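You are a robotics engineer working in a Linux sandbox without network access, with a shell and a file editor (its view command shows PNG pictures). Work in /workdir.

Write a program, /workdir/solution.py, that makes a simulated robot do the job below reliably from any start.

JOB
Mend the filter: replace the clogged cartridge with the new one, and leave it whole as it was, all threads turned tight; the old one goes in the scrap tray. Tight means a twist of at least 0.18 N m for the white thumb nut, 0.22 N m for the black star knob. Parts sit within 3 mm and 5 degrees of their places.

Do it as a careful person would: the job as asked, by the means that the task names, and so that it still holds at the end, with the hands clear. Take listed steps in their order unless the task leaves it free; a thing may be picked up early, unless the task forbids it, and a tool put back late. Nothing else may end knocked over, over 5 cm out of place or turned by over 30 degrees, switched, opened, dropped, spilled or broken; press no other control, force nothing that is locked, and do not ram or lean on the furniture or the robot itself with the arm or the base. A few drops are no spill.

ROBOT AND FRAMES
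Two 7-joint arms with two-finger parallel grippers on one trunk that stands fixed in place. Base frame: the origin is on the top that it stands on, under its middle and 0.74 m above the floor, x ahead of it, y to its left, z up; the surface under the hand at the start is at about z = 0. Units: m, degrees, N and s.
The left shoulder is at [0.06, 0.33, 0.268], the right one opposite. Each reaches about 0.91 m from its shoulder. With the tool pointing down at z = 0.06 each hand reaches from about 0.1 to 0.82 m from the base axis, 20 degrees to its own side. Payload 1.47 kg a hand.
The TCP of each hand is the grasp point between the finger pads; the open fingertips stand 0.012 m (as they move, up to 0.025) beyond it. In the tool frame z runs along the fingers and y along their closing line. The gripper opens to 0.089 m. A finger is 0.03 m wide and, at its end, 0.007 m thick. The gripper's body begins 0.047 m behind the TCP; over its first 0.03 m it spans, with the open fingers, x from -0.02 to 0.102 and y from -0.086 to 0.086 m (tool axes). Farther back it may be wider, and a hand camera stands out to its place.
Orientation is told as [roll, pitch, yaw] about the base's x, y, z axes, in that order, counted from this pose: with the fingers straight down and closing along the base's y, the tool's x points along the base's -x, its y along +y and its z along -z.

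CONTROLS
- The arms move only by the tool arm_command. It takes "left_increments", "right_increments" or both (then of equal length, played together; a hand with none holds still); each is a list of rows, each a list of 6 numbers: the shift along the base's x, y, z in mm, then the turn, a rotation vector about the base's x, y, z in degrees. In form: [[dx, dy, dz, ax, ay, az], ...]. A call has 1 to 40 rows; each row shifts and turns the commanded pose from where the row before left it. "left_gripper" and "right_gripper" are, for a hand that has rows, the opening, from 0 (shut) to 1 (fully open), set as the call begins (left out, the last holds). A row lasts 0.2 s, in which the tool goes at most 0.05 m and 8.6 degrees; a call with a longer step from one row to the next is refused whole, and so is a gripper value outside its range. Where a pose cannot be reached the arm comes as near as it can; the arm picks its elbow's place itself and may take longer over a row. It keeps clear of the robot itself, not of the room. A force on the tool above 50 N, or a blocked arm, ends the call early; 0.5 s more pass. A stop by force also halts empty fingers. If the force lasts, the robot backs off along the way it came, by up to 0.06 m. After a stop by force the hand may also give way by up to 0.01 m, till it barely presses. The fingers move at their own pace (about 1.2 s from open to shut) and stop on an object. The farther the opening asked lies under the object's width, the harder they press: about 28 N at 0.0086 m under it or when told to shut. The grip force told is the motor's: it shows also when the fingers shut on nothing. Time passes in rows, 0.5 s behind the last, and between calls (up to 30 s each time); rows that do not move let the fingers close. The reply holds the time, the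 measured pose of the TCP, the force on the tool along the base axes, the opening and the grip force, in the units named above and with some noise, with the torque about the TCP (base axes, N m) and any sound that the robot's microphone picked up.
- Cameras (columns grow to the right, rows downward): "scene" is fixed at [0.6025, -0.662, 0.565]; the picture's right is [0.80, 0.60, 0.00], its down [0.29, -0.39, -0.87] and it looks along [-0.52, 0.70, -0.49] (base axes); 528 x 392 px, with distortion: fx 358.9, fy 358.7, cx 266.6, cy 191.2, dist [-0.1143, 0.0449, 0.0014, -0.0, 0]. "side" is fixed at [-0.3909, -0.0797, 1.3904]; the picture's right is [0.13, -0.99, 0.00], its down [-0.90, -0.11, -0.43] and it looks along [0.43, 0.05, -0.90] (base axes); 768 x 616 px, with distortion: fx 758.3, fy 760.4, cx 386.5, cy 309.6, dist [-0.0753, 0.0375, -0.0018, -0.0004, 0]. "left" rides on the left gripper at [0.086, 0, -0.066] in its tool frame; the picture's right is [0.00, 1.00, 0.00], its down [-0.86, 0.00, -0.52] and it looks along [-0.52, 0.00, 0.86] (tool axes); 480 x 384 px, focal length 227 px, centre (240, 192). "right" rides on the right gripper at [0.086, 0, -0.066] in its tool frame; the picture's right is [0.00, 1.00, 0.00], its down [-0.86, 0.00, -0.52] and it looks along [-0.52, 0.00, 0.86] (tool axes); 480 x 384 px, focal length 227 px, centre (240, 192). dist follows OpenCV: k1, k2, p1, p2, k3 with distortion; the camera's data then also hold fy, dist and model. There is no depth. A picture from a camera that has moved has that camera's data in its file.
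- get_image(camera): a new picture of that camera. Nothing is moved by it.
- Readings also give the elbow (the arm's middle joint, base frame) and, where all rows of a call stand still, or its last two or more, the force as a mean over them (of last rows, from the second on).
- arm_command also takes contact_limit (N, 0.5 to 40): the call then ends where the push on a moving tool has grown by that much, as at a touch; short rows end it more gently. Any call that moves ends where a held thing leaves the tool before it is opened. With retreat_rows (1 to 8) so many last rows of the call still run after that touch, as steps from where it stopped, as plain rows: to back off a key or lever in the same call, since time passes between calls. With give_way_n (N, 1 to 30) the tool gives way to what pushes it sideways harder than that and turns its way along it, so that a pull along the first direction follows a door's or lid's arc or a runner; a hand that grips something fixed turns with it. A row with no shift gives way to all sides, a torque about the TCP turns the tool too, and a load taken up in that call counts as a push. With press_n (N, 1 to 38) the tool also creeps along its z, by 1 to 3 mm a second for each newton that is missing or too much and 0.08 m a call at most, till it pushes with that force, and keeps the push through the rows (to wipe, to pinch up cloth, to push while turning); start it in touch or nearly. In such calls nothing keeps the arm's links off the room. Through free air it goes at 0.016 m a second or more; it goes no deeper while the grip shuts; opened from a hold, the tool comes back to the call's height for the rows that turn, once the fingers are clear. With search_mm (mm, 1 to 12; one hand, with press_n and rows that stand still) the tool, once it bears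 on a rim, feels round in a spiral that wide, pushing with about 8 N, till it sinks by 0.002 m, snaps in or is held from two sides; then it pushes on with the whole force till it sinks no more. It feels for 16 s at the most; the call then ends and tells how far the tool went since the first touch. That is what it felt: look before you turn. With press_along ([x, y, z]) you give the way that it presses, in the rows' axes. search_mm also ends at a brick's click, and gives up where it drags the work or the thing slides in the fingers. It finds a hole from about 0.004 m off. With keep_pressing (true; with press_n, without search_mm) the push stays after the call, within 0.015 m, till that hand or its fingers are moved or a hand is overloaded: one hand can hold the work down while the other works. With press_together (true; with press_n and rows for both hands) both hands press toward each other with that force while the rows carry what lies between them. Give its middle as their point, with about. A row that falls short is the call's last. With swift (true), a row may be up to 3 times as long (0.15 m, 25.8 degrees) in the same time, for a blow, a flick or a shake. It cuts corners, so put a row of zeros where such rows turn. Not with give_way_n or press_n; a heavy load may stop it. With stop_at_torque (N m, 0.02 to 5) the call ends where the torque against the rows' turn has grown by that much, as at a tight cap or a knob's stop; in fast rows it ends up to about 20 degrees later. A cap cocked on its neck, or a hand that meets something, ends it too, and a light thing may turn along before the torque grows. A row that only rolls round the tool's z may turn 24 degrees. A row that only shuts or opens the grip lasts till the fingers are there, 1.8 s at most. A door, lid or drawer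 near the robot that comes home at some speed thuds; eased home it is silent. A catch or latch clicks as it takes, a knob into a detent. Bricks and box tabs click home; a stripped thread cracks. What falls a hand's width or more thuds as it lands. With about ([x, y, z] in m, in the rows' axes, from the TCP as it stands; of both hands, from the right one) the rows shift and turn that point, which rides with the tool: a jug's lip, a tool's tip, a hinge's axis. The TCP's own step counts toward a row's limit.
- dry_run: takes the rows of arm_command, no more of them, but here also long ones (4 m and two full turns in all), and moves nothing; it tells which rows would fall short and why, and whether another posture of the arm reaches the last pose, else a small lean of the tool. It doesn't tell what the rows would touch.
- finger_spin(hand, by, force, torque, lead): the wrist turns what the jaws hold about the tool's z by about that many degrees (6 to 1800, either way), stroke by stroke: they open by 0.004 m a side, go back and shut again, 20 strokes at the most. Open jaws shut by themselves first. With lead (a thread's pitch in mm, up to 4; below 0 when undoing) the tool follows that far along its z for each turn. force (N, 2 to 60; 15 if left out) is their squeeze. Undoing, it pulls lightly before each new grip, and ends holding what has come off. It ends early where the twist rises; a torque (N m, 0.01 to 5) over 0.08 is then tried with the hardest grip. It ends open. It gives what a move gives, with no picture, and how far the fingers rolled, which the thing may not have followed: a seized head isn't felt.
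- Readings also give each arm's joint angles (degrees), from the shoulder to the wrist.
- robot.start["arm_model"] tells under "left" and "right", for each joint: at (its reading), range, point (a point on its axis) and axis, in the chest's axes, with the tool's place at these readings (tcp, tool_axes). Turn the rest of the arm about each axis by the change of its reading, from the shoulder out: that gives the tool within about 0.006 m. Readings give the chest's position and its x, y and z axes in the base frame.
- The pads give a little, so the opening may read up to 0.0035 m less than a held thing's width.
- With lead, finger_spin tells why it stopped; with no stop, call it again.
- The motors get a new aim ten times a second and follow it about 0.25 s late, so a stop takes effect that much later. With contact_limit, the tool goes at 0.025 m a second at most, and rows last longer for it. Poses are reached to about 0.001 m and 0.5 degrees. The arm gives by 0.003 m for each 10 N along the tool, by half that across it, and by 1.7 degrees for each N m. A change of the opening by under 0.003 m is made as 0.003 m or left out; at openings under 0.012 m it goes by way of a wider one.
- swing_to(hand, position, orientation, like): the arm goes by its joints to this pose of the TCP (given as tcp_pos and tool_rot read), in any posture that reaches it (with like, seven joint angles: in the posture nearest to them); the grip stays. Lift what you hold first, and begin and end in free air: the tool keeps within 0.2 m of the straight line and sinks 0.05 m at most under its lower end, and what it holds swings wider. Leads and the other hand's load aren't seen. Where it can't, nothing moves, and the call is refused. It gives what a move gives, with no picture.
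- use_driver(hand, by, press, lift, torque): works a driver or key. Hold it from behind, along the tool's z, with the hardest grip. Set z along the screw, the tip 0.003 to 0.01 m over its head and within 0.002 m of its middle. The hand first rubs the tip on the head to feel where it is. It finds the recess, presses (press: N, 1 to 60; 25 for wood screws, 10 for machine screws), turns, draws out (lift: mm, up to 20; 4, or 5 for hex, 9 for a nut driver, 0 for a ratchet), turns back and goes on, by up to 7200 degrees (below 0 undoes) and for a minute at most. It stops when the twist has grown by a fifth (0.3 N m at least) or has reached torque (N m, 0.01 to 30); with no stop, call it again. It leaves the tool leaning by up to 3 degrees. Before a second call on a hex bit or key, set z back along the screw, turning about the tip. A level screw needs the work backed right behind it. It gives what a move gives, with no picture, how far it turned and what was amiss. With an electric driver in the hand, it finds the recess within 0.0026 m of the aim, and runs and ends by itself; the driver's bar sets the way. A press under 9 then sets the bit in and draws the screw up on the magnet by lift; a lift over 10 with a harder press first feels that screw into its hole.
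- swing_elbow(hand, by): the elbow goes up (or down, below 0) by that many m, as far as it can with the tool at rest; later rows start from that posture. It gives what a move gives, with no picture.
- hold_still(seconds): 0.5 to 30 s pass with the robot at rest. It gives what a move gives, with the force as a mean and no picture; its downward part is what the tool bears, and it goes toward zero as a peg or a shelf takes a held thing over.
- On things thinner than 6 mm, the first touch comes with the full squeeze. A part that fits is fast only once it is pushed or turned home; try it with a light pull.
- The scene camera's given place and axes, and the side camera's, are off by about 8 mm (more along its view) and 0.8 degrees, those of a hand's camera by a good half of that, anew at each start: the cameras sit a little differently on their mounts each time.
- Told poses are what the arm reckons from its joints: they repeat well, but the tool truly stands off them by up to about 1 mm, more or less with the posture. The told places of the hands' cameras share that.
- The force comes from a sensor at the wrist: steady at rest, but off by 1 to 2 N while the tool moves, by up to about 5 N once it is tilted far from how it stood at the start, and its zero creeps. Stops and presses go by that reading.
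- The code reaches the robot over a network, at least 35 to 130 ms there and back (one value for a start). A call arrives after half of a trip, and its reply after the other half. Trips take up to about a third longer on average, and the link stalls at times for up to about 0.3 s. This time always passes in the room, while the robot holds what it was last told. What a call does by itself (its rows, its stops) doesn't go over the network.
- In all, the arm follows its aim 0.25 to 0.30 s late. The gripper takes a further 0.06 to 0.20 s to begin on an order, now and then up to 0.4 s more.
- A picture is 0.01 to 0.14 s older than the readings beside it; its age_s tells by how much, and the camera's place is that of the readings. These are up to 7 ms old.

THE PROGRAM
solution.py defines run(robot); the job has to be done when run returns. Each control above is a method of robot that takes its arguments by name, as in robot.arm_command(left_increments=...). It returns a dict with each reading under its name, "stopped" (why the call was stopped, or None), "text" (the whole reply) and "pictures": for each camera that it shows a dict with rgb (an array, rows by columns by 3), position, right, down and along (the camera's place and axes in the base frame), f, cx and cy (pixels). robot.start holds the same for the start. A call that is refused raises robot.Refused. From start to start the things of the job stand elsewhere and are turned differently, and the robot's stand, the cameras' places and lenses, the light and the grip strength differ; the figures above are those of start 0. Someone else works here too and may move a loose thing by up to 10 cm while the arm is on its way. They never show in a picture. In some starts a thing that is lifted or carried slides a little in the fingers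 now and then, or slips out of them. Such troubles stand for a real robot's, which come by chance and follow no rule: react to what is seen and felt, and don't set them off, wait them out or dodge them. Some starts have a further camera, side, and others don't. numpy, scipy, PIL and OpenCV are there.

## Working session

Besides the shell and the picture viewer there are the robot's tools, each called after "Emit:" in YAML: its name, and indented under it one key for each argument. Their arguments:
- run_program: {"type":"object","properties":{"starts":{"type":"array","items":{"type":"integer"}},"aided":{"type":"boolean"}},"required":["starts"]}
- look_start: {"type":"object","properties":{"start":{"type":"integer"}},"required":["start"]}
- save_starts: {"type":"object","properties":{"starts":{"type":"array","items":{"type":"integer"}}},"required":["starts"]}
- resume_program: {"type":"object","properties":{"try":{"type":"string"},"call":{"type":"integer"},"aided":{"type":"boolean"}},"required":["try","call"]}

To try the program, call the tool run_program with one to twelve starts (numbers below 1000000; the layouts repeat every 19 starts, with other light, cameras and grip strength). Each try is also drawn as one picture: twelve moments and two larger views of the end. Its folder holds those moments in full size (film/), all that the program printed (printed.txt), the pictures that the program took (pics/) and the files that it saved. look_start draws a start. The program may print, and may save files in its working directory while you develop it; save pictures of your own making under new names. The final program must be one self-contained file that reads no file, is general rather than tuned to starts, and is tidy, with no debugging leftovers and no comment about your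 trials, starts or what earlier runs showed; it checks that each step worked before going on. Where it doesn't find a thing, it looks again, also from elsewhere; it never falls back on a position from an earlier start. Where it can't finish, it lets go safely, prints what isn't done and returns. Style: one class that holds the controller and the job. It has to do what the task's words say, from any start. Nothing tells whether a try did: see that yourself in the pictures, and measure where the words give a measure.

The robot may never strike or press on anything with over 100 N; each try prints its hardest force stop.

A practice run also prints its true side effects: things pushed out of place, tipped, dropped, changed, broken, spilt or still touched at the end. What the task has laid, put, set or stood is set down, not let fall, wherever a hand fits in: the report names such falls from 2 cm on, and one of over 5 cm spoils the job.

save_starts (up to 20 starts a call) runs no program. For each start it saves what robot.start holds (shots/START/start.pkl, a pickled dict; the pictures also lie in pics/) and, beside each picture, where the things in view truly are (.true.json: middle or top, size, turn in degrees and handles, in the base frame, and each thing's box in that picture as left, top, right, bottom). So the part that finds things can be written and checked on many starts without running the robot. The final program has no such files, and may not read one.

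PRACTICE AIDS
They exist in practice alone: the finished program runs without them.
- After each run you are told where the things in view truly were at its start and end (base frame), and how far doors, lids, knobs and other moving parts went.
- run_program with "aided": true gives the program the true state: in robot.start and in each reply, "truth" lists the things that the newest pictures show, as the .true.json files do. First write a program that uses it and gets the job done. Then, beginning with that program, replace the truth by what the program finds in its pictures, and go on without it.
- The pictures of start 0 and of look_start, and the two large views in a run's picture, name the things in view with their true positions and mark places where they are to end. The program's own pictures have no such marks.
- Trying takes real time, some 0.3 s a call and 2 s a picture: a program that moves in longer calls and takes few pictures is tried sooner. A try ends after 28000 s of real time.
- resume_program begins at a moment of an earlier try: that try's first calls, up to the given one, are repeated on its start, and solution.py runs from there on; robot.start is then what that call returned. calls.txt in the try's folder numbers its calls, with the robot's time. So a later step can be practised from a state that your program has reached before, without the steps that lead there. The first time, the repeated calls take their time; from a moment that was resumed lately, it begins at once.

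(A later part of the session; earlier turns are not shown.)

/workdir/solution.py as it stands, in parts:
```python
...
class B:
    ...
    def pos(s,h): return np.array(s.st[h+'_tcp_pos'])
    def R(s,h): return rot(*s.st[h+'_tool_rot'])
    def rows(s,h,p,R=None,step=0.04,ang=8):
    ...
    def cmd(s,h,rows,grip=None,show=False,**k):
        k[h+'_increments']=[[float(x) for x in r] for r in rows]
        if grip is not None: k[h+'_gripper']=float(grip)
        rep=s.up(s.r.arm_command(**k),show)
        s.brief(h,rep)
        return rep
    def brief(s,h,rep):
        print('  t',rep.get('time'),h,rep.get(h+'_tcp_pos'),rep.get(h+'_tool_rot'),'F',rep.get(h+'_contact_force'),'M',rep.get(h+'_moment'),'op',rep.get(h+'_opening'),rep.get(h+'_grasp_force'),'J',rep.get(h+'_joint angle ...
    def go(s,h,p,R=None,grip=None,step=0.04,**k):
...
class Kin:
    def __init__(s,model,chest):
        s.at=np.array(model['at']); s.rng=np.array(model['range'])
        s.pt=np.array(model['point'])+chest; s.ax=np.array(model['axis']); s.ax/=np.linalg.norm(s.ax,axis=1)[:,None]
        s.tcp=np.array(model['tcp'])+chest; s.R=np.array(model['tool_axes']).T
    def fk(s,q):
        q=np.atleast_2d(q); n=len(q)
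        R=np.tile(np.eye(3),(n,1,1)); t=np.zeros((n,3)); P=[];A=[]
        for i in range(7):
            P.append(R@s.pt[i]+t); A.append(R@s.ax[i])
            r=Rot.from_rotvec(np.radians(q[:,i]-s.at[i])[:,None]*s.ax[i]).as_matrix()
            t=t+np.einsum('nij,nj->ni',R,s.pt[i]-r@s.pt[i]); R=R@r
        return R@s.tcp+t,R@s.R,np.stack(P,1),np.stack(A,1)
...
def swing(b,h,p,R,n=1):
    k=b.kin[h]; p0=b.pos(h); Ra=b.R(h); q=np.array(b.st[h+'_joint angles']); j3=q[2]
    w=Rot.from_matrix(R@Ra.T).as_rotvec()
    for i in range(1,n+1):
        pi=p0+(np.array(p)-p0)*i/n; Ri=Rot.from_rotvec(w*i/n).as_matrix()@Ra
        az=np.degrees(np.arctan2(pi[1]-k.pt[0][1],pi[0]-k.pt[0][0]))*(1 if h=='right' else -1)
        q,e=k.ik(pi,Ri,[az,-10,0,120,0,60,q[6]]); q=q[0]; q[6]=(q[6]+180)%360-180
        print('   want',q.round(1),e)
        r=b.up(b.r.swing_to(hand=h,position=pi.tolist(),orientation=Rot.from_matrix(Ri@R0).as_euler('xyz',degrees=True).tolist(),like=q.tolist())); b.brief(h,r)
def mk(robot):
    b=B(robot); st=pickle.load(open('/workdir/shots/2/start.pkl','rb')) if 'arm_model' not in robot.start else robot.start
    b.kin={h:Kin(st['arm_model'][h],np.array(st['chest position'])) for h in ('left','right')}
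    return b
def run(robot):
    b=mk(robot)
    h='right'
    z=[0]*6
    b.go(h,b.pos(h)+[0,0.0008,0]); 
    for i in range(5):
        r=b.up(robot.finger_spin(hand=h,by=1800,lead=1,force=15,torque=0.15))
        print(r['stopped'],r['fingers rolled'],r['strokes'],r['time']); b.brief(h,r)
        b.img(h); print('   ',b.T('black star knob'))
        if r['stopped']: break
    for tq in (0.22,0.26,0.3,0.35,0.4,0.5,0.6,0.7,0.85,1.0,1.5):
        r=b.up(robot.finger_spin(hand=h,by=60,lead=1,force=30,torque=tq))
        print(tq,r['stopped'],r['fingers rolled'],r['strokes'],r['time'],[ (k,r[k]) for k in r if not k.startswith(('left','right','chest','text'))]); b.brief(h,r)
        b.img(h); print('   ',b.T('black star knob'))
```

View /workdir/v/a.png

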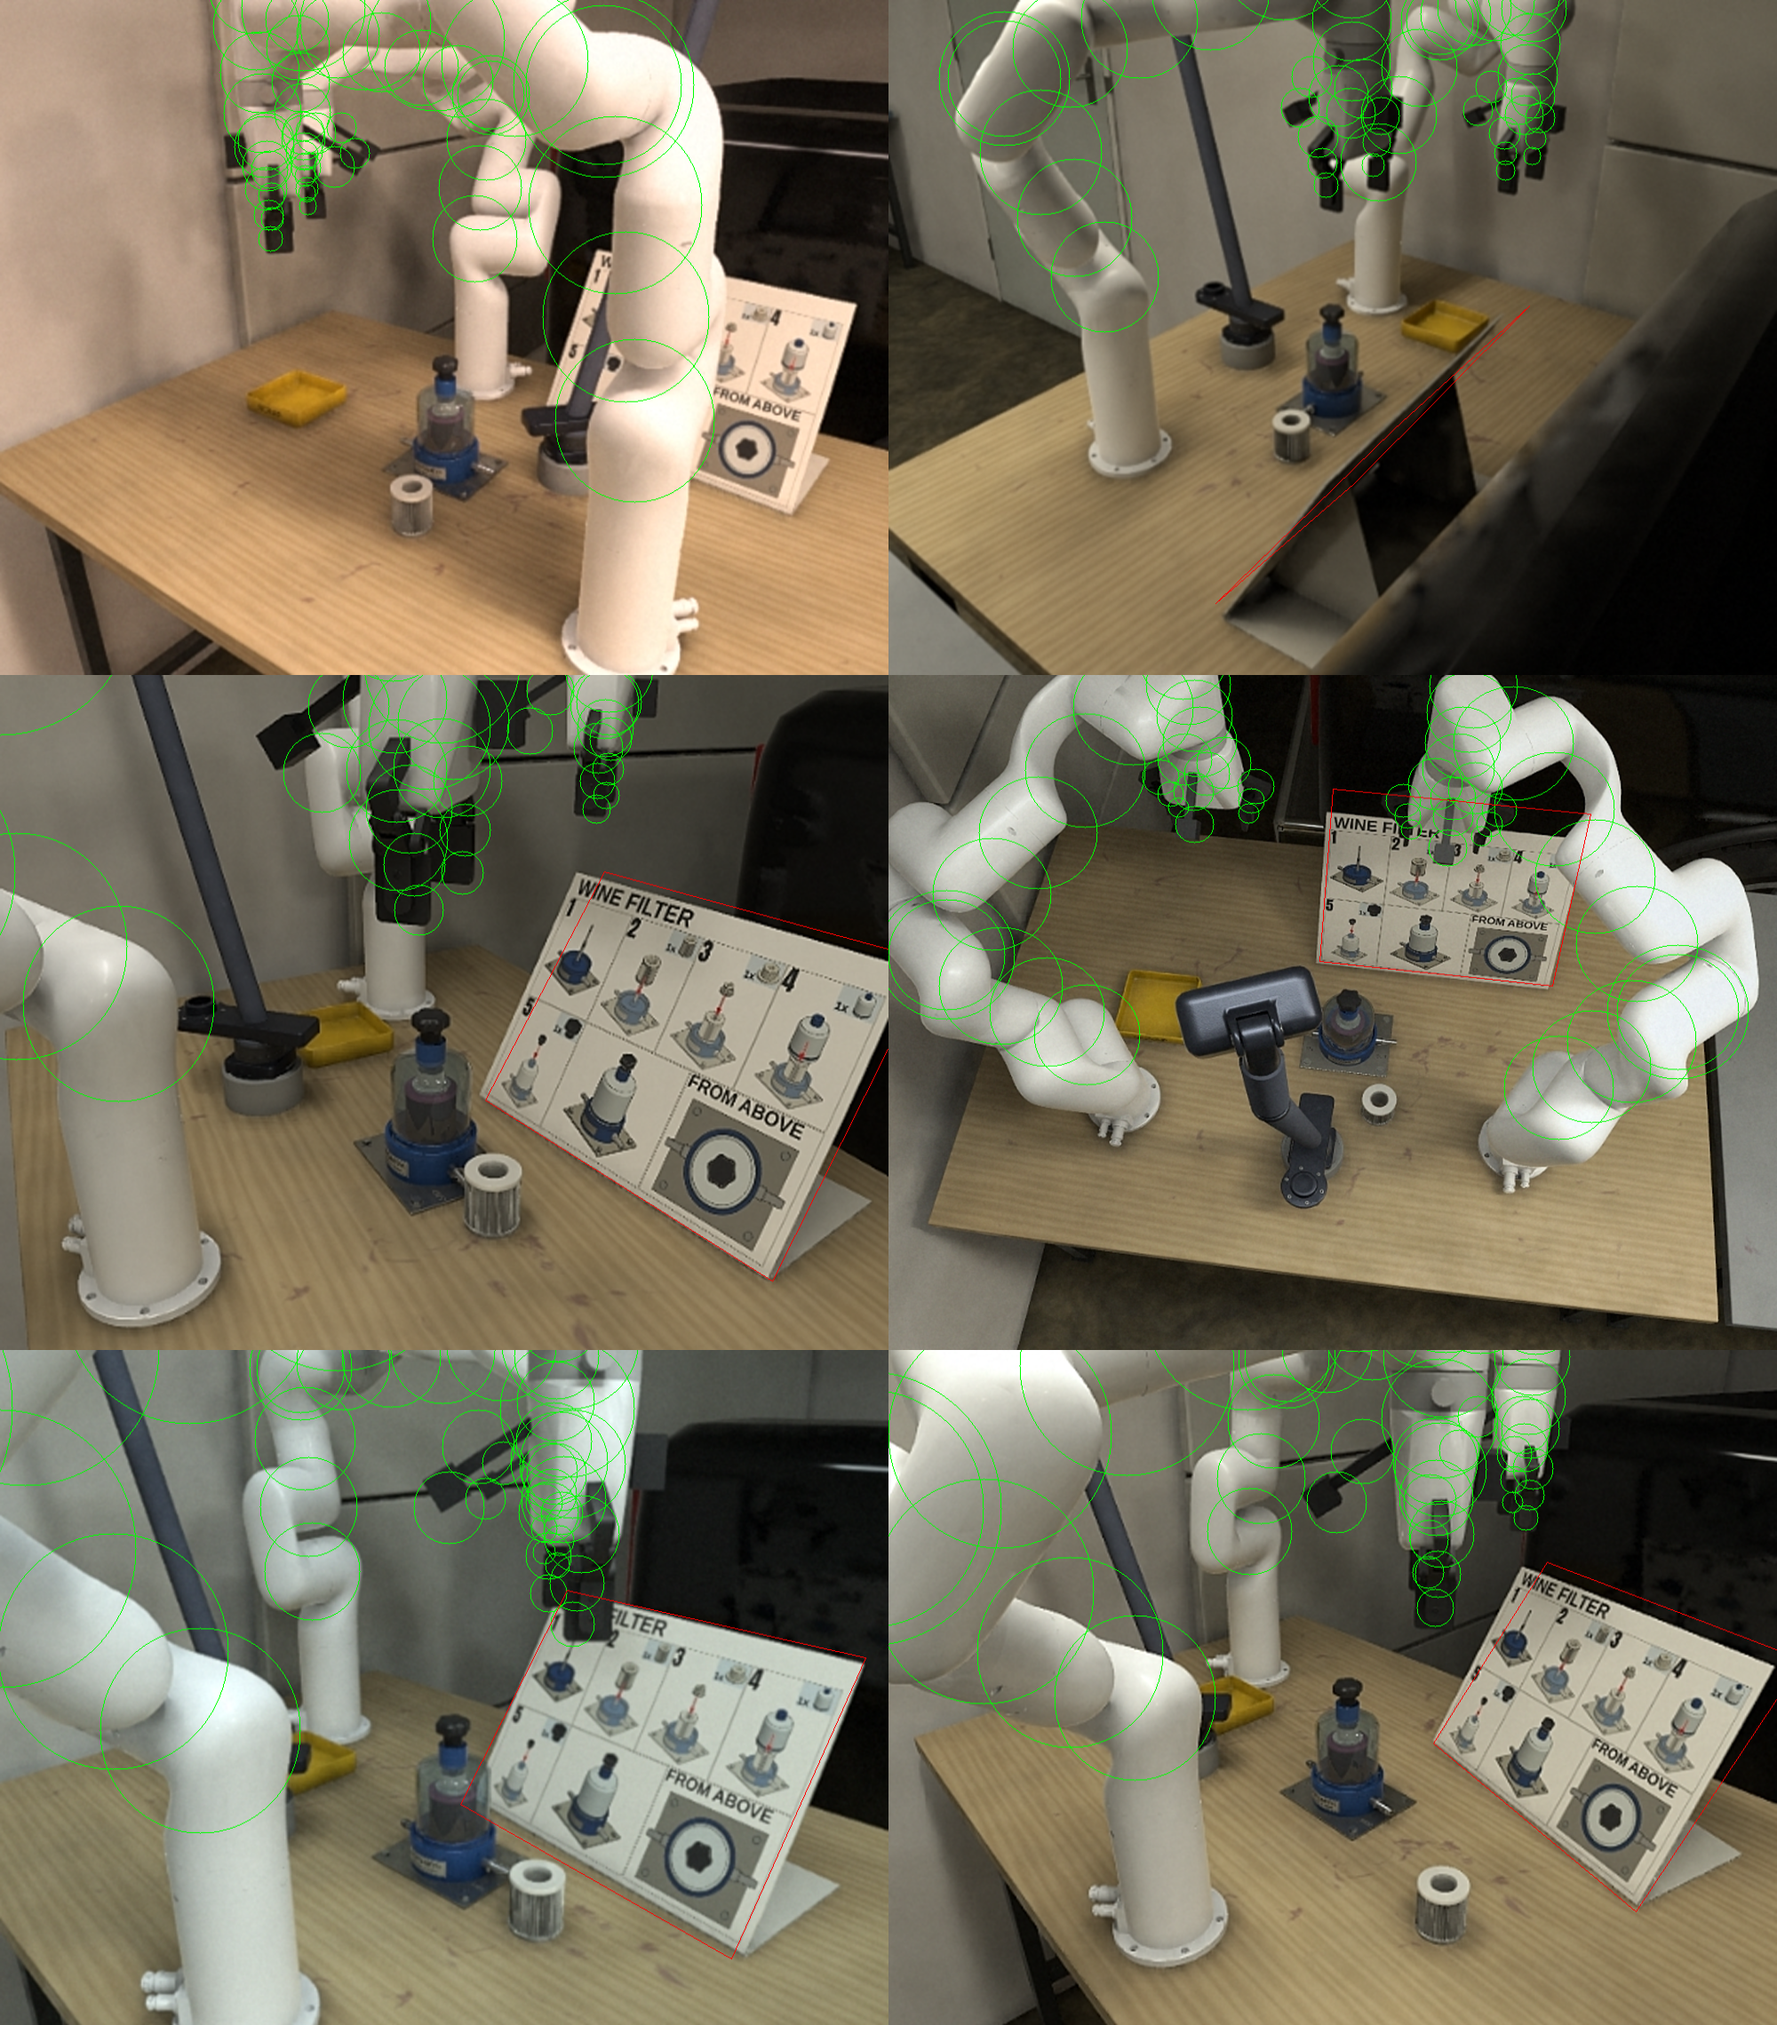

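```bash
cd /workdir; df -h . | tail -1; du -sh runs; cat > dev/core.py <<'EOF'
"""Mend the wine filter: knob, bell and nut off, swap the cartridge, everything back on, tight."""
from collections import namedtuple

import cv2
import numpy as np
from scipy.spatial import ConvexHull
from scipy.spatial.transform import Rotation

HANDS = ("left", "right")
DOWN = np.diag([-1.0, 1.0, -1.0])  # the tool's axes at roll = pitch = yaw = 0
UP = np.array([0.0, 0.0, 1.0])
STILL = [0.0] * 6
FULL_OPENING = 0.0888
ROD_TIP = 0.160
TRAY_FLOOR = 0.004
LEAFLET = (0.42, 0.193, 0.265)  # width, depth and height of the easel

# seat: height of the foot on the filter; grip: height of the grasp over the foot; lean: of the
# tool, so that the palm clears the rod; catch: how far over its seat a part meets its thread.
Part = namedtuple("Part", "radius height seat grip width lean catch torque")
PARTS = {
    "knob": Part(0.019, 0.028, 0.147, 0.0330, 0.037, 0, 0.006, 0.40),
    "bell": Part(0.043, 0.113, 0.034, 0.1200, 0.032, 0, 0.0, 0.0),
    "nut": Part(0.020, 0.020, 0.094, 0.0325, 0.027, 0, 0.006, 0.32),
    "old cartridge": Part(0.028, 0.060, 0.034, 0.0440, 0.055, 33, 0.0, 0.0),
    "new cartridge": Part(0.028, 0.060, 0.034, 0.0440, 0.055, 33, 0.0, 0.0),
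}

# Balls (x, y, z, radius) that fill the hand behind its fingers, in the tool frame.
HAND_BALLS = [(0, 0, -0.075, 0.03), (0, 0.025, -0.1, 0.035), (0, -0.025, -0.1, 0.035),
              (0.084, 0, -0.068, 0.024), (0.06, 0, -0.11, 0.022), (0, 0, -0.14, 0.048),
              (0, 0, -0.18, 0.05), (0, 0, -0.225, 0.055), (0, 0, -0.27, 0.055)]
# Capsules (end, end, radius) of the robot's stand.
STAND = [((0, 0, 0), (0, 0, 0.02), 0.055), ((-0.09, 0, 0.072), (0.05, 0, 0.072), 0.032),
         ((-0.01, 0, 0.09), (-0.16, 0, 0.7), 0.026), ((-0.13, -0.06, 0.78), (-0.13, 0.06, 0.78), 0.08),
         ((0.06, 0.33, 0), (0.06, 0.33, 0.25), 0.055), ((0.06, -0.33, 0), (0.06, -0.33, 0.25), 0.055)]


class FilterMender:
    def __init__(self, robot):
        self.robot = robot
        self.now = dict(robot.start)
        self.hand = "right"
        self.places = {}  # foot of each thing that stands somewhere
        self.leaflet = None  # x, y, yaw
        self.held = None
        self.offset = None  # foot of the held part in the tool frame
        self.home = [self.tcp(h)[:2] for h in HANDS] + [np.array([0.06, y]) for y in (0.33, -0.33)]

    # ---------------------------------------------------------------- readings and plain moves

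    def call(self, control, **arguments):
        reply = getattr(self.robot, control)(**arguments)
        self.now.update(reply)
        return reply

    def read(self, what, hand=None):
        return np.array(self.now[f"{hand or self.hand}_{what}"], float)

    def tcp(self, hand=None):
        return self.read("tcp_pos", hand)

    def axes(self, hand=None):
        return Rotation.from_euler("xyz", self.read("tool_rot", hand), degrees=True).as_matrix() @ DOWN

    @staticmethod
    def facing(yaw, lean=0):
        """Tool axes for a yaw (or many), with the camera's side lowered by lean."""
        angles = np.stack(np.broadcast_arrays(0.0, -lean, yaw), -1)
        return Rotation.from_euler("xyz", angles, degrees=True).as_matrix() @ DOWN

    def rows(self, rows, **options):
        return self.call("arm_command", **{f"{self.hand}_increments": rows}, **options)

    def move(self, position, axes=None, **options):
        """Go in a straight line; tells why the move was stopped, if it was."""
        shift = (np.asarray(position) - self.tcp()) * 1000
        turn = np.zeros(3)
        if axes is not None:
            turn = Rotation.from_matrix(axes @ self.axes().T).as_rotvec(degrees=True)
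        count = int(max(np.linalg.norm(shift) / 20, np.linalg.norm(turn) / 6)) + 1
        return self.rows([(np.r_[shift, turn] / count).tolist()] * count, **options)["stopped"]

    def settle(self, position, axes):
        for _ in range(3):
            if np.linalg.norm(self.tcp() - position) > 0.0004:
                self.move(position, axes)

    def set_opening(self, opening):
        self.rows([STILL], **{f"{self.hand}_gripper": float(min(1.0, opening / FULL_OPENING))})

    def force(self):
        return self.read("mean force") if self.call("hold_still", seconds=0.6) else None

    # ---------------------------------------------------------------- kinematics and clearance

    def forward(self, hand, joints):
        """TCP, tool axes, joint points and joint axes for each row of joint angles."""
        model, chest = self.robot.start["arm_model"][hand], np.array(self.robot.start["chest position"])
        joints = np.atleast_2d(joints)
        turn, shift = np.tile(np.eye(3), (len(joints), 1, 1)), np.zeros((len(joints), 3))
        points, axes = [], []
        for i in range(7):
            point, axis = np.array(model["point"][i]) + chest, np.array(model["axis"][i])
            points.append(turn @ point + shift)
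            axes.append(turn @ axis)
            step = Rotation.from_rotvec(np.outer(joints[:, i] - model["at"][i], axis), degrees=True).as_matrix()
            shift = shift + np.einsum("nij,nj->ni", turn, point - step @ point)
            turn = turn @ step
        return (turn @ (model["tcp"] + chest) + shift, turn @ np.array(model["tool_axes"]).T,
                np.stack(points, 1), np.stack(axes, 1))

    def inverse(self, hand, positions, axes):
        """Elbow-up joint angles for tool poses, and the degrees left to the nearest joint limit."""
        positions, axes = np.atleast_2d(positions), np.reshape(axes, (-1, 3, 3))
        side = 1 if hand == "right" else -1
        wrist = positions - 0.25 * axes[:, :, 2] - [0.06, -0.33 * side, 0]
        bearing = np.degrees(np.arctan2(wrist[:, 1], wrist[:, 0]))
        yaw = np.degrees(np.arctan2(-axes[:, 0, 1], axes[:, 1, 1]))
        joints = np.tile([0.0, -10, 0, 120, 0, 70, 0], (len(wrist), 1))
        joints[:, 0], joints[:, 6] = side * bearing, side * (bearing - yaw) - 180
        for _ in range(25):
            tcp, reached, points, spins = self.forward(hand, joints)
            error = np.hstack([positions - tcp,
                               0.2 * Rotation.from_matrix(axes @ reached.transpose(0, 2, 1)).as_rotvec()])
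            jacobian = np.concatenate([np.cross(spins, tcp[:, None] - points), 0.2 * spins], 2)
            jacobian[:, 2] = 0
            gram = jacobian.transpose(0, 2, 1) @ jacobian + 1e-5 * np.eye(6)
            step = (jacobian @ np.linalg.solve(gram, error[..., None]))[..., 0]
            joints += np.degrees(step) * np.minimum(1, 0.4 / (np.abs(step).max(1, keepdims=True) + 1e-9))
        joints[:, 6] = (joints[:, 6] + 180) % 360 - 180
        low, high = np.array([[-150, -70, -90, 10, -100, 12, -175], [150, 100, 90, 181, 100, 170, 175]])
        room = np.minimum(joints - low, high - joints).min(1)
        return joints, np.where(np.linalg.norm(error, axis=1) < 3e-4, room, -90)

    @staticmethod
    def finger_balls(opening):
        return [(0, side * (opening / 2 + out), z, radius) for side in (-1, 1)
                for out, z, radius in ((0.002, 0.004, 0.014), (0.008, -0.026, 0.018), (0.018, -0.06, 0.024))]

    def balls(self, hand, joints, opening, load=()):
        """Centres and radii of balls that fill the fingers, the load, the hand and the arm."""
        tcp, axes, points, _ = self.forward(hand, joints)
        tool = np.array(self.finger_balls(opening) + list(load) + HAND_BALLS)
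        shoulder, elbow, wrist = points[:, 1], points[:, 3], points[:, 5]
        arm = [wrist + (elbow - wrist) * t for t in (0, 0.25, 0.5, 0.75, 1)]
        arm += [shoulder + (elbow - shoulder) * t for t in (0.5, 0)]
        centres = np.concatenate([tcp[:, None] + tool[:, :3] @ axes.transpose(0, 2, 1), np.stack(arm, 1)], 1)
        return centres, np.r_[tool[:, 3], 0.08, 0.08, 0.08, 0.09, 0.10, 0.10, 0.10]

    def gap_to_things(self, points, skip=()):
        """Distance of points from the stand and from all that is on the table."""
        gap = np.full(points.shape[:-1], 1.0)
        for a, b, radius in STAND:
            line = np.subtract(b, a)
            along = np.clip((points - a) @ line / (line @ line), 0, 1)
            gap = np.minimum(gap, np.linalg.norm(points - a - along[..., None] * line, axis=-1) - radius)
        shapes = {"filter": [(0.085, 0.03), (0.05, 0.125), (0.02, 0.176)], "tray": [(0.088, 0.03)]}
        for name, foot in self.places.items():
            if name not in skip:
                for radius, height in shapes.get(name) or [PARTS[name][:2]]:
                    out = np.linalg.norm(points[..., :2] - foot[:2], axis=-1) - radius
                    over = points[..., 2] - foot[2] - height
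                    gap = np.minimum(gap, np.hypot(out.clip(0), over.clip(0)))
        if self.leaflet is not None:
            width, depth, height = LEAFLET
            turn = Rotation.from_euler("z", self.leaflet[2], degrees=True).as_matrix()
            x, y, z = np.moveaxis((points - [*self.leaflet[:2], 0]) @ turn, -1, 0)
            face = (z * depth - (y + depth / 2) * height) / np.hypot(depth, height)
            profile = np.max([face, z - height, np.abs(y) - depth / 2], 0)
            gap = np.minimum(gap, np.hypot(profile.clip(0), (np.abs(x) - width / 2).clip(0)))
        return gap

    def clearance(self, hand, joints, opening, load=(), skip=()):
        """Least gap of the arm to anything known, and how far it leaves the known work area."""
        centres, radii = self.balls(hand, joints, opening, load)
        gap = (self.gap_to_things(centres[:, :-2], skip) - radii[:-2]).min(1)
        other = HANDS[1 - HANDS.index(hand)]
        others, other_radii = self.balls(other, self.read("joint angles", other), FULL_OPENING)
        apart = np.linalg.norm(centres[:, :, None] - others[0], axis=-1) - radii[:, None] - other_radii
        own = np.linalg.norm(centres[:, :-7, None] - centres[:, None, -2:], axis=-1) - radii[:-7, None] - radii[-2:]
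        sides = ConvexHull(self.home + [foot[:2] for foot in self.places.values()]).equations
        outside = ((centres[..., :2] @ sides[:, :2].T + sides[:, 2]).max(2) + radii).max(1)
        return np.min([gap, apart.min((1, 2)), own.min((1, 2))], 0), outside

    def load(self):
        if not self.held:
            return []
        part, up = PARTS[self.held], self.axes()[2]
        return [(*(self.offset + up * part.height * share), part.radius * 1.15) for share in (0.2, 0.6)]

    # ---------------------------------------------------------------- planning

    def rate(self, hand, positions, axes, opening, skip=()):
        """Cost of tool poses (infinite where out of reach or blocked), and their joint angles."""
        joints, room = self.inverse(hand, positions, axes)
        gap, outside = self.clearance(hand, joints, opening, skip=skip)
        cost = (0.05 - gap).clip(0) / 0.01 + (20 - room).clip(0) / 8 + (outside - 0.16).clip(0) / 0.025
        return np.where((room > 2) & (gap > 0.003), cost, np.inf), joints

    @staticmethod
    def grasp_offset(part):
        lean = np.radians(part.lean)
        return np.array([part.grip * np.sin(lean), 0, part.grip * np.cos(lean) + 0.008 * (part.lean > 0)])

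    def best_grasp(self, hand, name, foot, rise, skip):
        """Cost and tool axes of the best way to hold a part that stands at foot and to lift it by rise."""
        part = PARTS[name]
        axes = self.facing(np.arange(-180.0, 180, 10), part.lean)
        lifts = np.linspace(0, rise, 3)
        positions = foot - axes @ self.grasp_offset(part) + lifts[:, None, None] * UP
        cost, joints = self.rate(hand, positions.reshape(-1, 3), np.tile(axes, (3, 1, 1)),
                                 min(part.width + 0.04, FULL_OPENING), skip)
        cost = cost.reshape(3, -1).max(0) + (np.abs(joints[:len(axes), [4, 6]]) @ [1 / 100, 1 / 150])
        return cost.min(), axes[cost.argmin()]

    def plan(self, position, axes):
        """Joint postures that lead to a pose: directly, or over a height, or by way of the filter."""
        hand, begin = self.hand, self.read("joint angles")
        here, opening = self.tcp(), float(self.read("opening"))
        best, best_gap = None, 0.0
        for detour in (False, True):
            for height in (0.0, 0.16, 0.22, 0.28, 0.34, 0.42, 0.5):
                stops = [([*p[:2], height], a) for p, a in ((here, self.axes()), (position, axes)) if p[2] < height - 0.01]
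                if detour:
                    stops.insert(int(here[2] < height - 0.01), ([0.3, 0.0, max(height, 0.3)], axes))
                stops.append((position, axes))
                joints, room = self.inverse(hand, [p for p, _ in stops], [a for _, a in stops])
                if room.min() < 0:
                    continue
                route = [begin]
                for goal in joints:
                    hops = int(np.max(np.abs(goal - route[-1]) / [50, 40, 60, 50, 60, 60, 120])) + 1
                    route += list(np.linspace(route[-1], goal, hops + 1)[1:])
                path = np.concatenate([np.linspace(a, b, 14) for a, b in zip(route, route[1:])])
                gap, _ = self.clearance(hand, path, opening, self.load())
                lowest = self.forward(hand, path)[0][:, 2].min()
                if lowest < min(here[2], position[2]) - 0.015:
                    continue
                if gap.min() >= min(0.03, gap[0], gap[-1]) - 0.003:
                    return route[1:]
                if gap.min() > best_gap:
                    best, best_gap = route[1:], gap.min()
        if best is None:
            raise RuntimeError("there is no free way for the arm")
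        return best

    def travel(self, position, axes):
        for joints in self.plan(np.asarray(position), axes):
            tcp, reached, _, _ = self.forward(self.hand, joints)
            goal = (tcp[0], reached[0])
            if np.linalg.norm(tcp[0] - position) < 0.001 and np.abs(reached[0] - axes).max() < 0.01:
                goal = (np.asarray(position), axes)
            angles = Rotation.from_matrix(goal[1] @ DOWN).as_euler("xyz", degrees=True)
            stopped = self.call("swing_to", hand=self.hand, position=goal[0].tolist(),
                                orientation=angles.tolist(), like=joints.tolist())["stopped"]
            if stopped:
                raise RuntimeError(f"the arm was stopped on its way: {stopped}")

    def rest(self):
        """Stand the arm up in front of its shoulder, out of the other's way."""
        self.travel([0.29, 0.31 if self.hand == "left" else -0.31, 0.66], self.facing(90.0 if self.hand == "left" else -90.0))

    def use(self, hand):
        if hand != self.hand:
            self.rest()
            self.hand = hand

    def free_spot(self, name):
        """A clear place on the table, near the filter, where the hand can stand a part."""
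        part, middle = PARTS[name], self.places["filter"]
        grid = np.mgrid[-0.3:0.301:0.025, -0.3:0.301:0.025, 0:1].reshape(3, -1).T + middle
        away = np.linalg.norm(grid - middle, axis=1)
        gap = np.min([self.gap_to_things(grid + z * UP) for z in (0.0, part.height)], 0) - part.radius
        cost = away / 0.04 + (0.09 - gap).clip(0) / 0.012
        for other in ("new cartridge", "tray"):
            if other in self.places:
                cost += (0.2 - np.linalg.norm(grid - self.places[other], axis=1)).clip(0) / 0.02
        cost[(gap < 0.035) | (away > 0.3) | ~self.is_bare(grid, part.radius + 0.015)] = np.inf
        best = (np.inf, None, None)
        for i in np.argsort(cost)[:40]:
            if cost[i] < best[0]:
                effort, axes = self.best_grasp(self.hand, name, grid[i], 0.08, ())
                best = min(best, (cost[i] + effort, grid[i], axes), key=lambda choice: choice[0])
        if best[1] is None:
            raise RuntimeError(f"there is no free place for the {name}")
        return best[1:]

#PERCEPTION

    # ---------------------------------------------------------------- handling

    def holds(self, name):
        return abs(self.read("opening") - PARTS[name].width) < 0.005

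    def grip(self, name):
        self.set_opening(0)
        if not self.holds(name):
            raise RuntimeError(f"the {name} is not between the fingers")

    def on_rod(self, height):
        return self.places["filter"] + height * UP

    def over_rod(self, name):
        """Tool axes for work on the filter, and the lift that takes a part clear of the rod."""
        part = PARTS[name]
        rise = ROD_TIP + 0.028 - part.seat
        cost, axes = self.best_grasp(self.hand, name, self.on_rod(part.seat), rise, ("filter",))
        if not np.isfinite(cost):
            raise RuntimeError(f"the {name} cannot be reached on the filter")
        return axes, rise

    def reach_down(self, position, axes):
        self.move(position, axes, contact_limit=6)
        if np.linalg.norm(self.tcp() - position) > 0.004:
            raise RuntimeError("something is in the way of the fingers")
        self.settle(position, axes)

    def feel_rod(self, axes):
        """Grip the fixed knob from two sides; where the arm feels no side force is the rod's axis."""
        for turn in (90, 0):
            turned = Rotation.from_euler("z", turn, degrees=True).as_matrix() @ axes
            position = self.on_rod(PARTS["knob"].seat + PARTS["knob"].grip)
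            self.travel(position + 0.05 * UP, turned)
            self.reach_down(position, turned)
            idle, across = self.force(), turned[:, 1] * [1, 1, 0]
            self.grip("knob")
            for _ in range(4):
                push = (self.force() - idle) @ across
                self.note('feel', push, self.tcp())
                if abs(push) < 0.6:
                    break
                self.rows([[*(across * push * 0.3), 0.0, 0.0, 0.0]])
            self.places["filter"] = self.places["filter"] + across * ((self.tcp() - position) @ across)
            self.set_opening(0.075)
            self.move(self.tcp() + 0.05 * UP)

    def take_off(self, name):
        part = PARTS[name]
        axes, rise = self.over_rod(name)
        self.set_opening(part.width + 0.04)
        if name == "knob":
            self.feel_rod(axes)
        self.offset = self.grasp_offset(part)
        position = self.on_rod(part.seat) - axes @ self.offset
        self.travel([*position[:2], 0.23], axes)
        self.look()
        self.reach_down(position, axes)
        self.look()
        self.grip(name)
        self.look()
        if part.catch:
            for _ in range(6):
                stopped = self.call("finger_spin", hand=self.hand, by=-1800, lead=-1.0, force=25)["stopped"]
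                if stopped and "come off" in stopped:
                    break
            else:
                raise RuntimeError(f"the {name} does not come off its thread")
            self.grip(name)
        self.held = name
        self.look()
        stopped = self.move([*self.tcp()[:2], position[2] + rise], contact_limit=12)
        self.look()
        if stopped:
            raise RuntimeError(f"the {name} does not lift off: {stopped}")

    def pick_up(self, name):
        part = PARTS[name]
        self.offset = self.grasp_offset(part)
        self.set_opening(part.width + 0.04)
        for _ in range(4):
            foot = self.places[name]
            cost, axes = self.best_grasp(self.hand, name, foot, 0.08, (name,))
            if not np.isfinite(cost):
                raise RuntimeError(f"the {name} cannot be reached")
            self.travel(foot - axes @ self.offset + 0.08 * UP, axes)
            self.locate(name)
            if np.linalg.norm(self.places[name] - foot) < 0.01:
                foot = self.places[name]
                self.move(foot - axes @ self.offset + 0.035 * UP, axes, contact_limit=6)
                self.locate(name)
                if np.linalg.norm(self.places[name] - foot) < 0.01:
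                    break
                self.move(self.tcp() + 0.05 * UP)
            self.note('MOVED', name, foot, self.places[name])
        self.reach_down(self.places[name] - axes @ self.offset, axes)
        self.look()
        self.grip(name)
        self.held = name
        del self.places[name]
        self.look()
        stopped = self.move(self.tcp() + 0.06 * UP)
        self.look()
        if stopped:
            raise RuntimeError(stopped)

    def release(self, rise):
        name, self.held = self.held, None
        self.set_opening(PARTS[name].width + 0.04)
        self.look()
        self.move(self.tcp() + rise * UP)
        self.look()

    def set_down(self, foot, axes):
        name = self.held
        self.travel(foot - axes @ self.offset + 0.06 * UP, axes)
        self.look()
        self.offset = self.in_hand()
        position = foot - axes @ self.offset
        self.move(position - 0.004 * UP, axes, contact_limit=4)
        self.note('set down', self.tcp() - position)
        self.places[name] = foot
        self.release(0.08)

    def put_on(self):
        name = self.held
        part = PARTS[name]
        axes, rise = self.over_rod(name)
        self.travel(self.on_rod(part.seat + rise) - axes @ self.offset, axes)
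        self.look()
        self.offset = self.in_hand()
        position = self.on_rod(part.seat + part.catch) - axes @ self.offset
        self.settle(self.on_rod(ROD_TIP + 0.006) - axes @ self.offset, axes)
        self.look()
        for _ in range(3):
            idle = self.force()
            stopped = self.move(position - 0.003 * UP, contact_limit=4)
            self.note('put on', name, self.tcp() - position, self.force() - idle, stopped)
            self.look()
            if self.tcp()[2] < position[2] + 0.0018:
                break
            stopped = self.rows([STILL] * 3, press_n=8, search_mm=4)["stopped"]
            self.note('search', name, self.tcp() - position, stopped)
            position[:2] = self.tcp()[:2]
            if self.tcp()[2] < position[2] + 0.0018:
                break
        else:
            raise RuntimeError(f"the {name} does not go on")
        if part.catch:
            self.held = None
            for _ in range(5):
                reply = self.call("finger_spin", hand=self.hand, by=1800, lead=1.0, force=20, torque=part.torque)
                self.note('spin', reply['stopped'], reply['fingers rolled'], self.tcp())
                if reply["stopped"]:
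                    break
            self.held = name
        self.release(0.235 - self.tcp()[2])

    # ---------------------------------------------------------------- the job

    def better_hand(self, name, foot, skip):
        part = PARTS[name]

        def cost(hand):
            return (self.best_grasp(hand, name, foot, 0.08, skip)[0] + (hand != self.hand) * 1.5
                    + self.best_grasp(hand, name, self.on_rod(part.seat), 0.15, ("filter",))[0])
        return min(HANDS, key=cost)

    def work(self):
        self.survey()
        self.use(self.better_hand("old cartridge", self.places["tray"] + TRAY_FLOOR * UP, ("tray",)))
        main = self.hand
        for name in ("knob", "bell", "nut"):
            self.take_off(name)
            self.set_down(*self.free_spot(name))
        self.take_off("old cartridge")
        self.locate("tray")
        foot = self.places["tray"] + TRAY_FLOOR * UP
        self.set_down(foot, self.best_grasp(self.hand, "old cartridge", foot, 0.08, ("tray",))[1])
        self.rest()
        self.use(self.better_hand("new cartridge", self.places["new cartridge"], ("new cartridge",)))
        self.pick_up("new cartridge")
        self.put_on()
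        self.use(main)
        for name in ("nut", "bell", "knob"):
            self.pick_up(name)
            self.put_on()
        self.rest()
EOF
cat > dev/aid.py <<'EOF'
import json,traceback
np.set_printoptions(precision=4,suppress=True,linewidth=200)
NAMES={'knob':'black star knob','bell':'clear filter bell','nut':'white thumb nut','old cartridge':'clogged cartridge','new cartridge':'cartridge','tray':'scrap tray','leaflet':'leaflet'}
class Dev(FilterMender):
    truth={}
    def note(self,*a): print('   ',self.now['time'],*a)
    def call(self,control,**k):
        try: r=super().call(control,**k)
        except self.robot.Refused as e:
            print('REFUSED',control,k,e); raise
        if control=='get_image':
            for t in r.get('truth') or []:
                old=self.truth.get(t['name'])
                if old and 'centre' in t and t['name']!=NAMES.get(self.held) and np.linalg.norm(np.subtract(t['centre'],old['centre']))>0.012 and t['name']!=getattr(self,'last',None): self.note('TRUTH CHANGE',t['name'],old['centre'],t['centre'],t['tilt'])
                self.truth[t['name']]=t
            p=r['pictures'][k['camera']]
            with open('log.jsonl','a') as f: f.write(json.dumps(dict(cam=k['camera'],position=list(map(float,p['position'])),held=self.held,truth=r.get('truth'),now={a:b for a,b in self.now.items() if a.startswith(('left','right','time'))}))+'\n')
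        else:
            if r['stopped'] and 'as much as' not in r['stopped']: self.note(control,'STOPPED',r['stopped'])
            ex=[(a,r[a]) for a in r if not a.startswith(('left','right','time','chest','text','stopped','pictures','truth','fingers','strokes'))]
            if ex: self.note('EXTRA',ex)
            if control=='swing_to':
                d=np.abs(self.read('joint angles')-k['like']).max(); e=np.linalg.norm(self.tcp()-k['position'])
                if d>25 or e>0.002: self.note('swing off',np.array(k['like']).round(),self.read('joint angles'),e)
        if self.held: self.last=NAMES[self.held]
        return r
    def foot(self,name):
        t=self.truth[NAMES[name]]; return np.array([*t['centre'][:2],t['foot_top_z'][0]])
    def look(self):
        self.call('get_image',camera=self.hand)
        if self.held and NAMES[self.held] in self.truth:
            t=self.truth[NAMES[self.held]]
            o=(np.array(t['centre'])-self.tcp())@self.axes()
            if getattr(self,'lo',(None,))[0]==(self.held,id(self.offset)) and (np.abs(o-self.lo[1]).max()>0.0018 or t['tilt']>2): self.note('SLIDE',self.held,self.lo[1],o,t['tilt'],self.tcp())
            self.lo=((self.held,id(self.offset)),o)
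    def in_hand(self):
        t=self.truth[NAMES[self.held]]
        o=(np.array(t['centre'])-PARTS[self.held].height/2*UP-self.tcp())@self.axes()
        self.note('in hand',self.held,o-self.offset,t['tilt'])
        return o if np.abs(o-self.offset).max()>0.0015 else self.offset
    def locate(self,name):
        self.look(); self.call('get_image',camera='scene'); self.places[name]=self.foot(name)*[1,1,0]
    def is_bare(self,grid,r): return np.ones(len(grid),bool)
    def survey(self):
        for c in self.robot.start['pictures']: self.call('get_image',camera=c)
        self.hand='left'; self.rest(); self.hand='right'
        for h,s in (('right',-1),('left',1)):
            self.use(h)
            for x,y,z,yaw in ((0.3,0.2,0.45,0),(0.2,0.08,0.45,0),(0.3,-0.05,0.42,90),(0.34,0.1,0.42,170)):
                self.travel([x,s*y,z],self.facing(float(s*yaw),-30)); self.look()
        self.rest()
        self.places={'filter':self.foot('knob')*[1,1,0]+[0.001,-0.001,0],'tray':self.foot('tray'),'new cartridge':self.foot('new cartridge')}
        t=self.truth.get('leaflet'); self.leaflet=t and (*t['centre'][:2],t['yaw'])
        self.note(self.places,self.leaflet)
for n in ('take_off','pick_up','set_down','put_on','use'):
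    def wrap(n=n):
        def f(self,*a):
            print(self.now['time'],n,self.hand,self.held,a[:1]); return getattr(FilterMender,n)(self,*a)
        setattr(Dev,n,f)
    wrap()
def run(robot):
    d=Dev(robot)
    try: d.work(); print('DONE')
    except Exception:
        print('FAILED',traceback.format_exc()[-600:])
        for i in range(2):
            d.call('hold_still',seconds=1); d.look(); d.call('get_image',camera='scene')
        print(d.now['text'][:100],d.truth)
EOF
cat dev/core.py dev/aid.py > solution.py
cat > dev/plan_test.py <<'EOF'
import pickle,glob,time,sys
exec(open('solution.py').read())
class Rb: pass
for s in range(19):
    rb=Rb(); rb.start=pickle.load(open(f'shots/{s}/start.pkl','rb'))
    d=Dev(rb); d.truth={}
    for f in glob.glob(f'shots/{s}/pics/*.true.json'):
        for t in json.load(open(f))['things']: d.truth[t['name']]=t
    tray=d.foot('tray') if 'scrap tray' in d.truth else np.array([0.025,0.173,0]) if s in(9,10,13,16) else np.array([.24,.305,0])
    d.places={'filter':d.foot('knob')*[1,1,0],'tray':tray,'new cartridge':d.foot('new cartridge')}
    t=d.truth.get('leaflet'); d.leaflet=t and (*t['centre'][:2],t['yaw'])
    for h,sg in (('left',1),('right',-1)):
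        q,room=d.inverse(h,[0.29,0.31*sg,0.66],d.facing(90.*sg)); d.now[h+'_joint angles']=q[0]
        if s==0: print(q,room)
    t0=time.time(); out=[]
    for h in HANDS:
        out.append(h)
        for name,foot,rise,skip in (('knob',d.on_rod(.147),.04,'filter'),('old cartridge',d.on_rod(.034),.154,'filter'),('old cartridge',tray+.004*UP,.08,'tray'),('new cartridge',d.places['new cartridge'],.08,'new cartridge')):
            c,a=d.best_grasp(h,name,foot,rise,(skip,)); out.append('%.1f/%d'%(c,np.degrees(np.arctan2(-a[0,1],a[1,1]))))
    d.hand=d.better_hand('old cartridge',tray+.004*UP,('tray',)); out.append(d.hand)
    for n in('knob','bell','nut'):
        f,a=d.free_spot(n); d.places[n]=f; out.append(str(f[:2]))
    print(s,' '.join(out),round(time.time()-t0,1))
EOF
python3 dev/plan_test.py
```

```text
/dev/vda        252G  1.7G   80G   2% /
136M	runs
[[  4.972    4.8417   0.      20.3376   0.0022 154.8116 -85.026 ]] [-90.]
[[  4.9825   4.8062   0.      20.3921   0.0009 154.7864 -85.0085]] [-90.]
0 left 0.0/109 0.0/109 0.0/170 inf/-180 right 0.0/-119 0.0/-119 0.7/170 inf/-180 right [0.12 0.12] [0.42 0.17] [0.295 0.12 ] 5.2
1 left 0.0/109 0.3/150 0.0/170 1.1/119 right 0.0/-119 0.0/-119 0.7/-180 1.8/130 right [0.345 0.12 ] [0.12 0.12] [0.47 0.07] 2.0
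2 left 0.0/109 0.0/109 0.0/170 1.0/-130 right 0.2/-119 0.0/-119 0.7/170 0.7/-130 right [0.12 0.12] [0.295 0.12 ] [ 0.295 -0.155] 6.1
3 left 0.0/109 0.0/109 0.0/170 2.0/-160 right 0.1/-119 0.0/-119 0.8/170 2.3/-170 right [0.345 0.12 ] [0.445 0.02 ] [0.12 0.12] 2.2
4 left 0.0/109 0.2/130 0.9/-130 0.8/-130 right 2.3/-109 0.3/-160 0.4/-130 0.0/-119 right [ 0.377 -0.089] [0.452 0.036] [0.102 0.136] 6.6
5 left 0.0/109 0.0/109 0.0/170 0.7/-170 right 0.0/-119 0.0/-119 0.7/170 0.0/-160 right [0.12 0.12] [0.295 0.12 ] [0.395 0.195] 4.5
6 left 0.0/109 0.1/130 0.0/170 2.9/130 right 0.0/-119 0.0/-119 0.7/170 2.5/-130 right [0.345 0.12 ] [ 0.42  -0.005] [0.12 0.12] 1.1
7 left 0.0/109 0.0/109 0.0/170 0.6/170 right 0.0/-119 0.0/-119 0.7/170 0.1/-150 right [0.345 0.12 ] [0.12 0.12] [0.47 0.12] 1.5
8 left 0.1/119 0.2/150 0.2/160 0.8/109 right 0.0/-109 0.0/-109 0.8/160 2.0/119 right [0.345 0.17 ] [0.07 0.12] [0.37 0.07] 2.8
9 left 0.0/109 0.8/10 1.7/130 2.1/130 right 1.0/-130 0.3/-90 3.5/150 2.5/140 right [0.172 0.072] [ 0.397 -0.328] [0.222 0.172] 7.2
10 left 0.0/109 0.4/170 1.7/130 3.1/160 right 1.0/-130 0.1/-109 3.5/150 0.6/130 right [0.222 0.172] [0.172 0.072] [ 0.097 -0.078] 4.8
11 left 0.0/109 0.4/160 0.0/170 1.3/109 right 0.0/-119 0.0/-119 0.7/170 2.4/119 right [0.345 0.12 ] [0.12 0.12] [0.37 0.02] 2.1
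12 left 0.0/109 0.2/140 0.0/170 3.1/-140 right 0.0/-119 0.0/-119 0.7/170 2.3/-119 right [0.345 0.12 ] [0.445 0.02 ] [0.12 0.12] 1.3
13 left 0.0/109 0.0/119 1.7/130 0.8/-150 right 1.0/-130 0.0/-130 3.5/150 0.2/-150 left [0.272 0.122] [ 0.072 -0.128] [ 0.397 -0.128] 2.7
14 left 0.0/109 0.0/109 0.0/170 4.5/140 right 0.0/-119 0.0/-119 0.7/-180 4.9/-80 right [0.345 0.12 ] [0.12 0.12] [0.47 0.12] 1.3
15 left 0.0/109 0.3/150 0.0/170 2.7/109 right 0.0/-119 0.0/-119 0.7/-180 3.2/-119 right [0.345 0.12 ] [0.12 0.12] [0.47 0.07] 3.4
16 left 0.0/109 0.5/-180 1.7/130 0.4/160 right 1.0/-130 0.0/-130 3.5/150 0.3/160 right [0.197 0.072] [ 0.347 -0.353] [ 0.097 -0.078] 9.9
17 left 0.1/119 0.0/119 0.2/160 0.8/-160 right 0.0/-109 0.0/-109 0.8/160 0.6/-150 right [0.345 0.17 ] [0.445 0.095] [0.07  0.145] 4.2
18 left 0.0/109 0.0/109 0.0/170 2.9/170 right 0.0/-119 0.0/-119 0.7/170 3.1/-70 right [0.345 0.12 ] [ 0.42  -0.005] [0.12 0.12] 1.7
```

```bash
cd /workdir; python3 - <<'EOF'
import re
s=open('dev/core.py').read()
s=s.replace('''shapes = {"filter": [(0.085, 0.03), (0.05, 0.125), (0.02, 0.176)], "tray": [(0.088, 0.03)]}''','''shapes = {"filter": [(0.085, 0.008), (0.075, 0.028), (0.05, 0.042), (0.006, ROD_TIP)],
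                  "tray": [(0.088, 0.03)]}''')
s=s.replace('''            if name not in skip:
''','''            if skip is None or np.linalg.norm(foot[:2] - skip[:2]) > 0.03:
''')
s=s.replace('def gap_to_things(self, points, skip=()):','def gap_to_things(self, points, skip=None):')
s=s.replace('load=(), skip=()):','load=(), skip=None):').replace('opening, skip=()):','opening, skip=None):')
s=s.replace('def best_grasp(self, hand, name, foot, rise, skip):','def best_grasp(self, hand, name, foot, rise=0.08):')
s=s.replace('''min(part.width + 0.04, FULL_OPENING), skip)''','''part.width + PLAY, foot)''')
s=s.replace('part.width + 0.04','part.width + PLAY').replace('PARTS[name].width + 0.04','PARTS[name].width + PLAY')
s=s.replace('ROD_TIP = 0.160','PLAY = 0.026  # how much wider than a part the fingers open\nROD_TIP = 0.160')
s=s.replace('grid[i], 0.08, ())','grid[i])').replace('rise, ("filter",))','rise)').replace('foot, 0.08, (name,))','foot)').replace('foot, 0.08, skip)','foot)').replace('0.15, ("filter",))','0.15)').replace('foot, 0.08, ("tray",))','foot)')
s=s.replace('def better_hand(self, name, foot, skip)','def better_hand(self, name, foot)').replace('UP, ("tray",)))','UP))').replace('], ("new cartridge",)))',']))')
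s=s.replace('0.31, 0.66]','0.31, 0.62]')
s=s.replace('''            self.grip(name)
        self.held = name
        self.look()
        stopped''','''            self.grip(name)
        self.held = name
        del self.places[name]
        self.look()
        stopped''')
s=s.replace('''            self.held = name
        self.release(''','''            self.held = name
        self.places[name] = self.on_rod(part.seat)
        self.release(''')
s=s.replace('''        self.survey()
''','''        self.survey()
        self.places.update({name: self.on_rod(part.seat) for name, part in PARTS.items() if name not in self.places})
''')
open('dev/core.py','w').write(s)
s=open('dev/plan_test.py').read()
s=s.replace(',rise,(skip,))',',rise)').replace(",('tray',))",")").replace('0.66','0.62')
open('dev/plan_test.py','w').write(s)
EOF
cat dev/core.py dev/aid.py > solution.py; python3 dev/plan_test.py
```

```text
[[  4.9736 -14.8655   0.      58.3083   0.0005 136.5611 -85.0246]] [33.4389]
[[  4.9801 -14.8442   0.      58.2604   0.0012 136.5811 -85.0115]] [33.4189]
0 left 0.0/109 0.0/109 0.0/170 3.1/150 right 0.0/-119 0.0/-119 0.7/170 4.6/160 right [0.12 0.12] [0.42 0.17] [0.295 0.12 ] 5.2
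1 left 0.0/109 0.3/150 0.0/170 0.4/109 right 0.0/-119 0.0/-119 0.7/-180 1.0/140 right [0.345 0.12 ] [0.12 0.12] [0.47 0.07] 2.1
2 left 0.0/109 0.0/109 0.0/170 1.0/-130 right 0.2/-119 0.0/-119 0.7/170 0.7/-130 right [0.12 0.12] [0.295 0.12 ] [ 0.295 -0.155] 4.2
3 left 0.0/109 0.0/109 0.0/170 0.7/-180 right 0.1/-119 0.0/-119 0.8/170 2.3/-170 right [0.345 0.12 ] [0.445 0.02 ] [0.12 0.12] 1.6
4 left 0.0/109 0.0/109 0.9/-130 0.7/-150 right 2.3/-109 0.3/-160 0.4/-130 0.0/-119 right [ 0.377 -0.089] [0.452 0.036] [0.102 0.136] 8.0
5 left 0.0/109 0.0/109 0.0/170 0.7/-170 right 0.0/-119 0.0/-119 0.7/170 0.0/-160 right [0.12 0.12] [0.295 0.12 ] [0.395 0.195] 6.8
6 left 0.0/109 0.1/130 0.0/170 2.9/130 right 0.0/-119 0.0/-119 0.7/170 1.8/-119 right [0.345 0.12 ] [ 0.42  -0.005] [0.12 0.12] 2.4
7 left 0.0/109 0.0/109 0.0/170 0.6/170 right 0.0/-119 0.0/-119 0.7/170 0.1/-150 right [0.345 0.12 ] [0.12 0.12] [0.47 0.12] 3.3
8 left 0.1/119 0.2/150 0.2/160 0.3/90 right 0.0/-109 0.0/-109 0.8/160 1.9/130 right [0.345 0.17 ] [0.07 0.12] [0.37 0.07] 5.3
9 left 0.0/109 0.4/90 1.7/130 1.2/130 right 1.0/-130 0.2/-100 3.2/150 1.6/140 right [0.222 0.197] [ 0.397 -0.328] [0.172 0.072] 9.7
10 left 0.0/109 0.4/170 1.7/130 2.0/160 right 1.0/-130 0.1/-109 3.2/150 0.6/130 right [0.222 0.172] [0.172 0.072] [ 0.097 -0.078] 6.5
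11 left 0.0/109 0.4/160 0.0/170 0.4/109 right 0.0/-119 0.0/-119 0.7/170 1.5/119 right [0.345 0.12 ] [0.12 0.12] [0.37 0.02] 2.9
12 left 0.0/109 0.2/140 0.0/170 1.6/-119 right 0.0/-119 0.0/-119 0.7/170 0.7/-119 right [0.345 0.12 ] [0.445 0.02 ] [0.12 0.12] 1.8
13 left 0.0/109 0.0/109 1.7/130 0.8/-150 right 1.0/-130 0.0/-130 3.2/150 0.2/-150 left [0.272 0.122] [ 0.072 -0.128] [ 0.397 -0.128] 3.7
14 left 0.0/109 0.0/109 0.0/170 3.0/130 right 0.0/-119 0.0/-119 0.7/-180 3.1/-170 right [0.345 0.12 ] [0.12 0.12] [0.47 0.12] 1.6
15 left 0.0/109 0.3/80 0.0/170 1.9/90 right 0.0/-119 0.0/-119 0.7/-180 2.3/-119 right [0.345 0.12 ] [0.12 0.12] [0.47 0.07] 1.6
16 left 0.0/109 0.1/100 1.7/130 0.4/160 right 1.0/-130 0.0/-130 3.2/150 0.3/170 right [0.197 0.072] [ 0.347 -0.353] [ 0.097 -0.078] 13.9
17 left 0.1/119 0.0/119 0.2/160 0.8/-160 right 0.0/-109 0.0/-109 0.8/160 0.4/-140 right [0.345 0.17 ] [0.445 0.095] [0.07  0.145] 4.3
18 left 0.0/109 0.0/109 0.0/170 1.2/-180 right 0.0/-119 0.0/-119 0.7/170 1.6/-170 right [0.345 0.12 ] [ 0.42  -0.005] [0.12 0.12] 1.8
```

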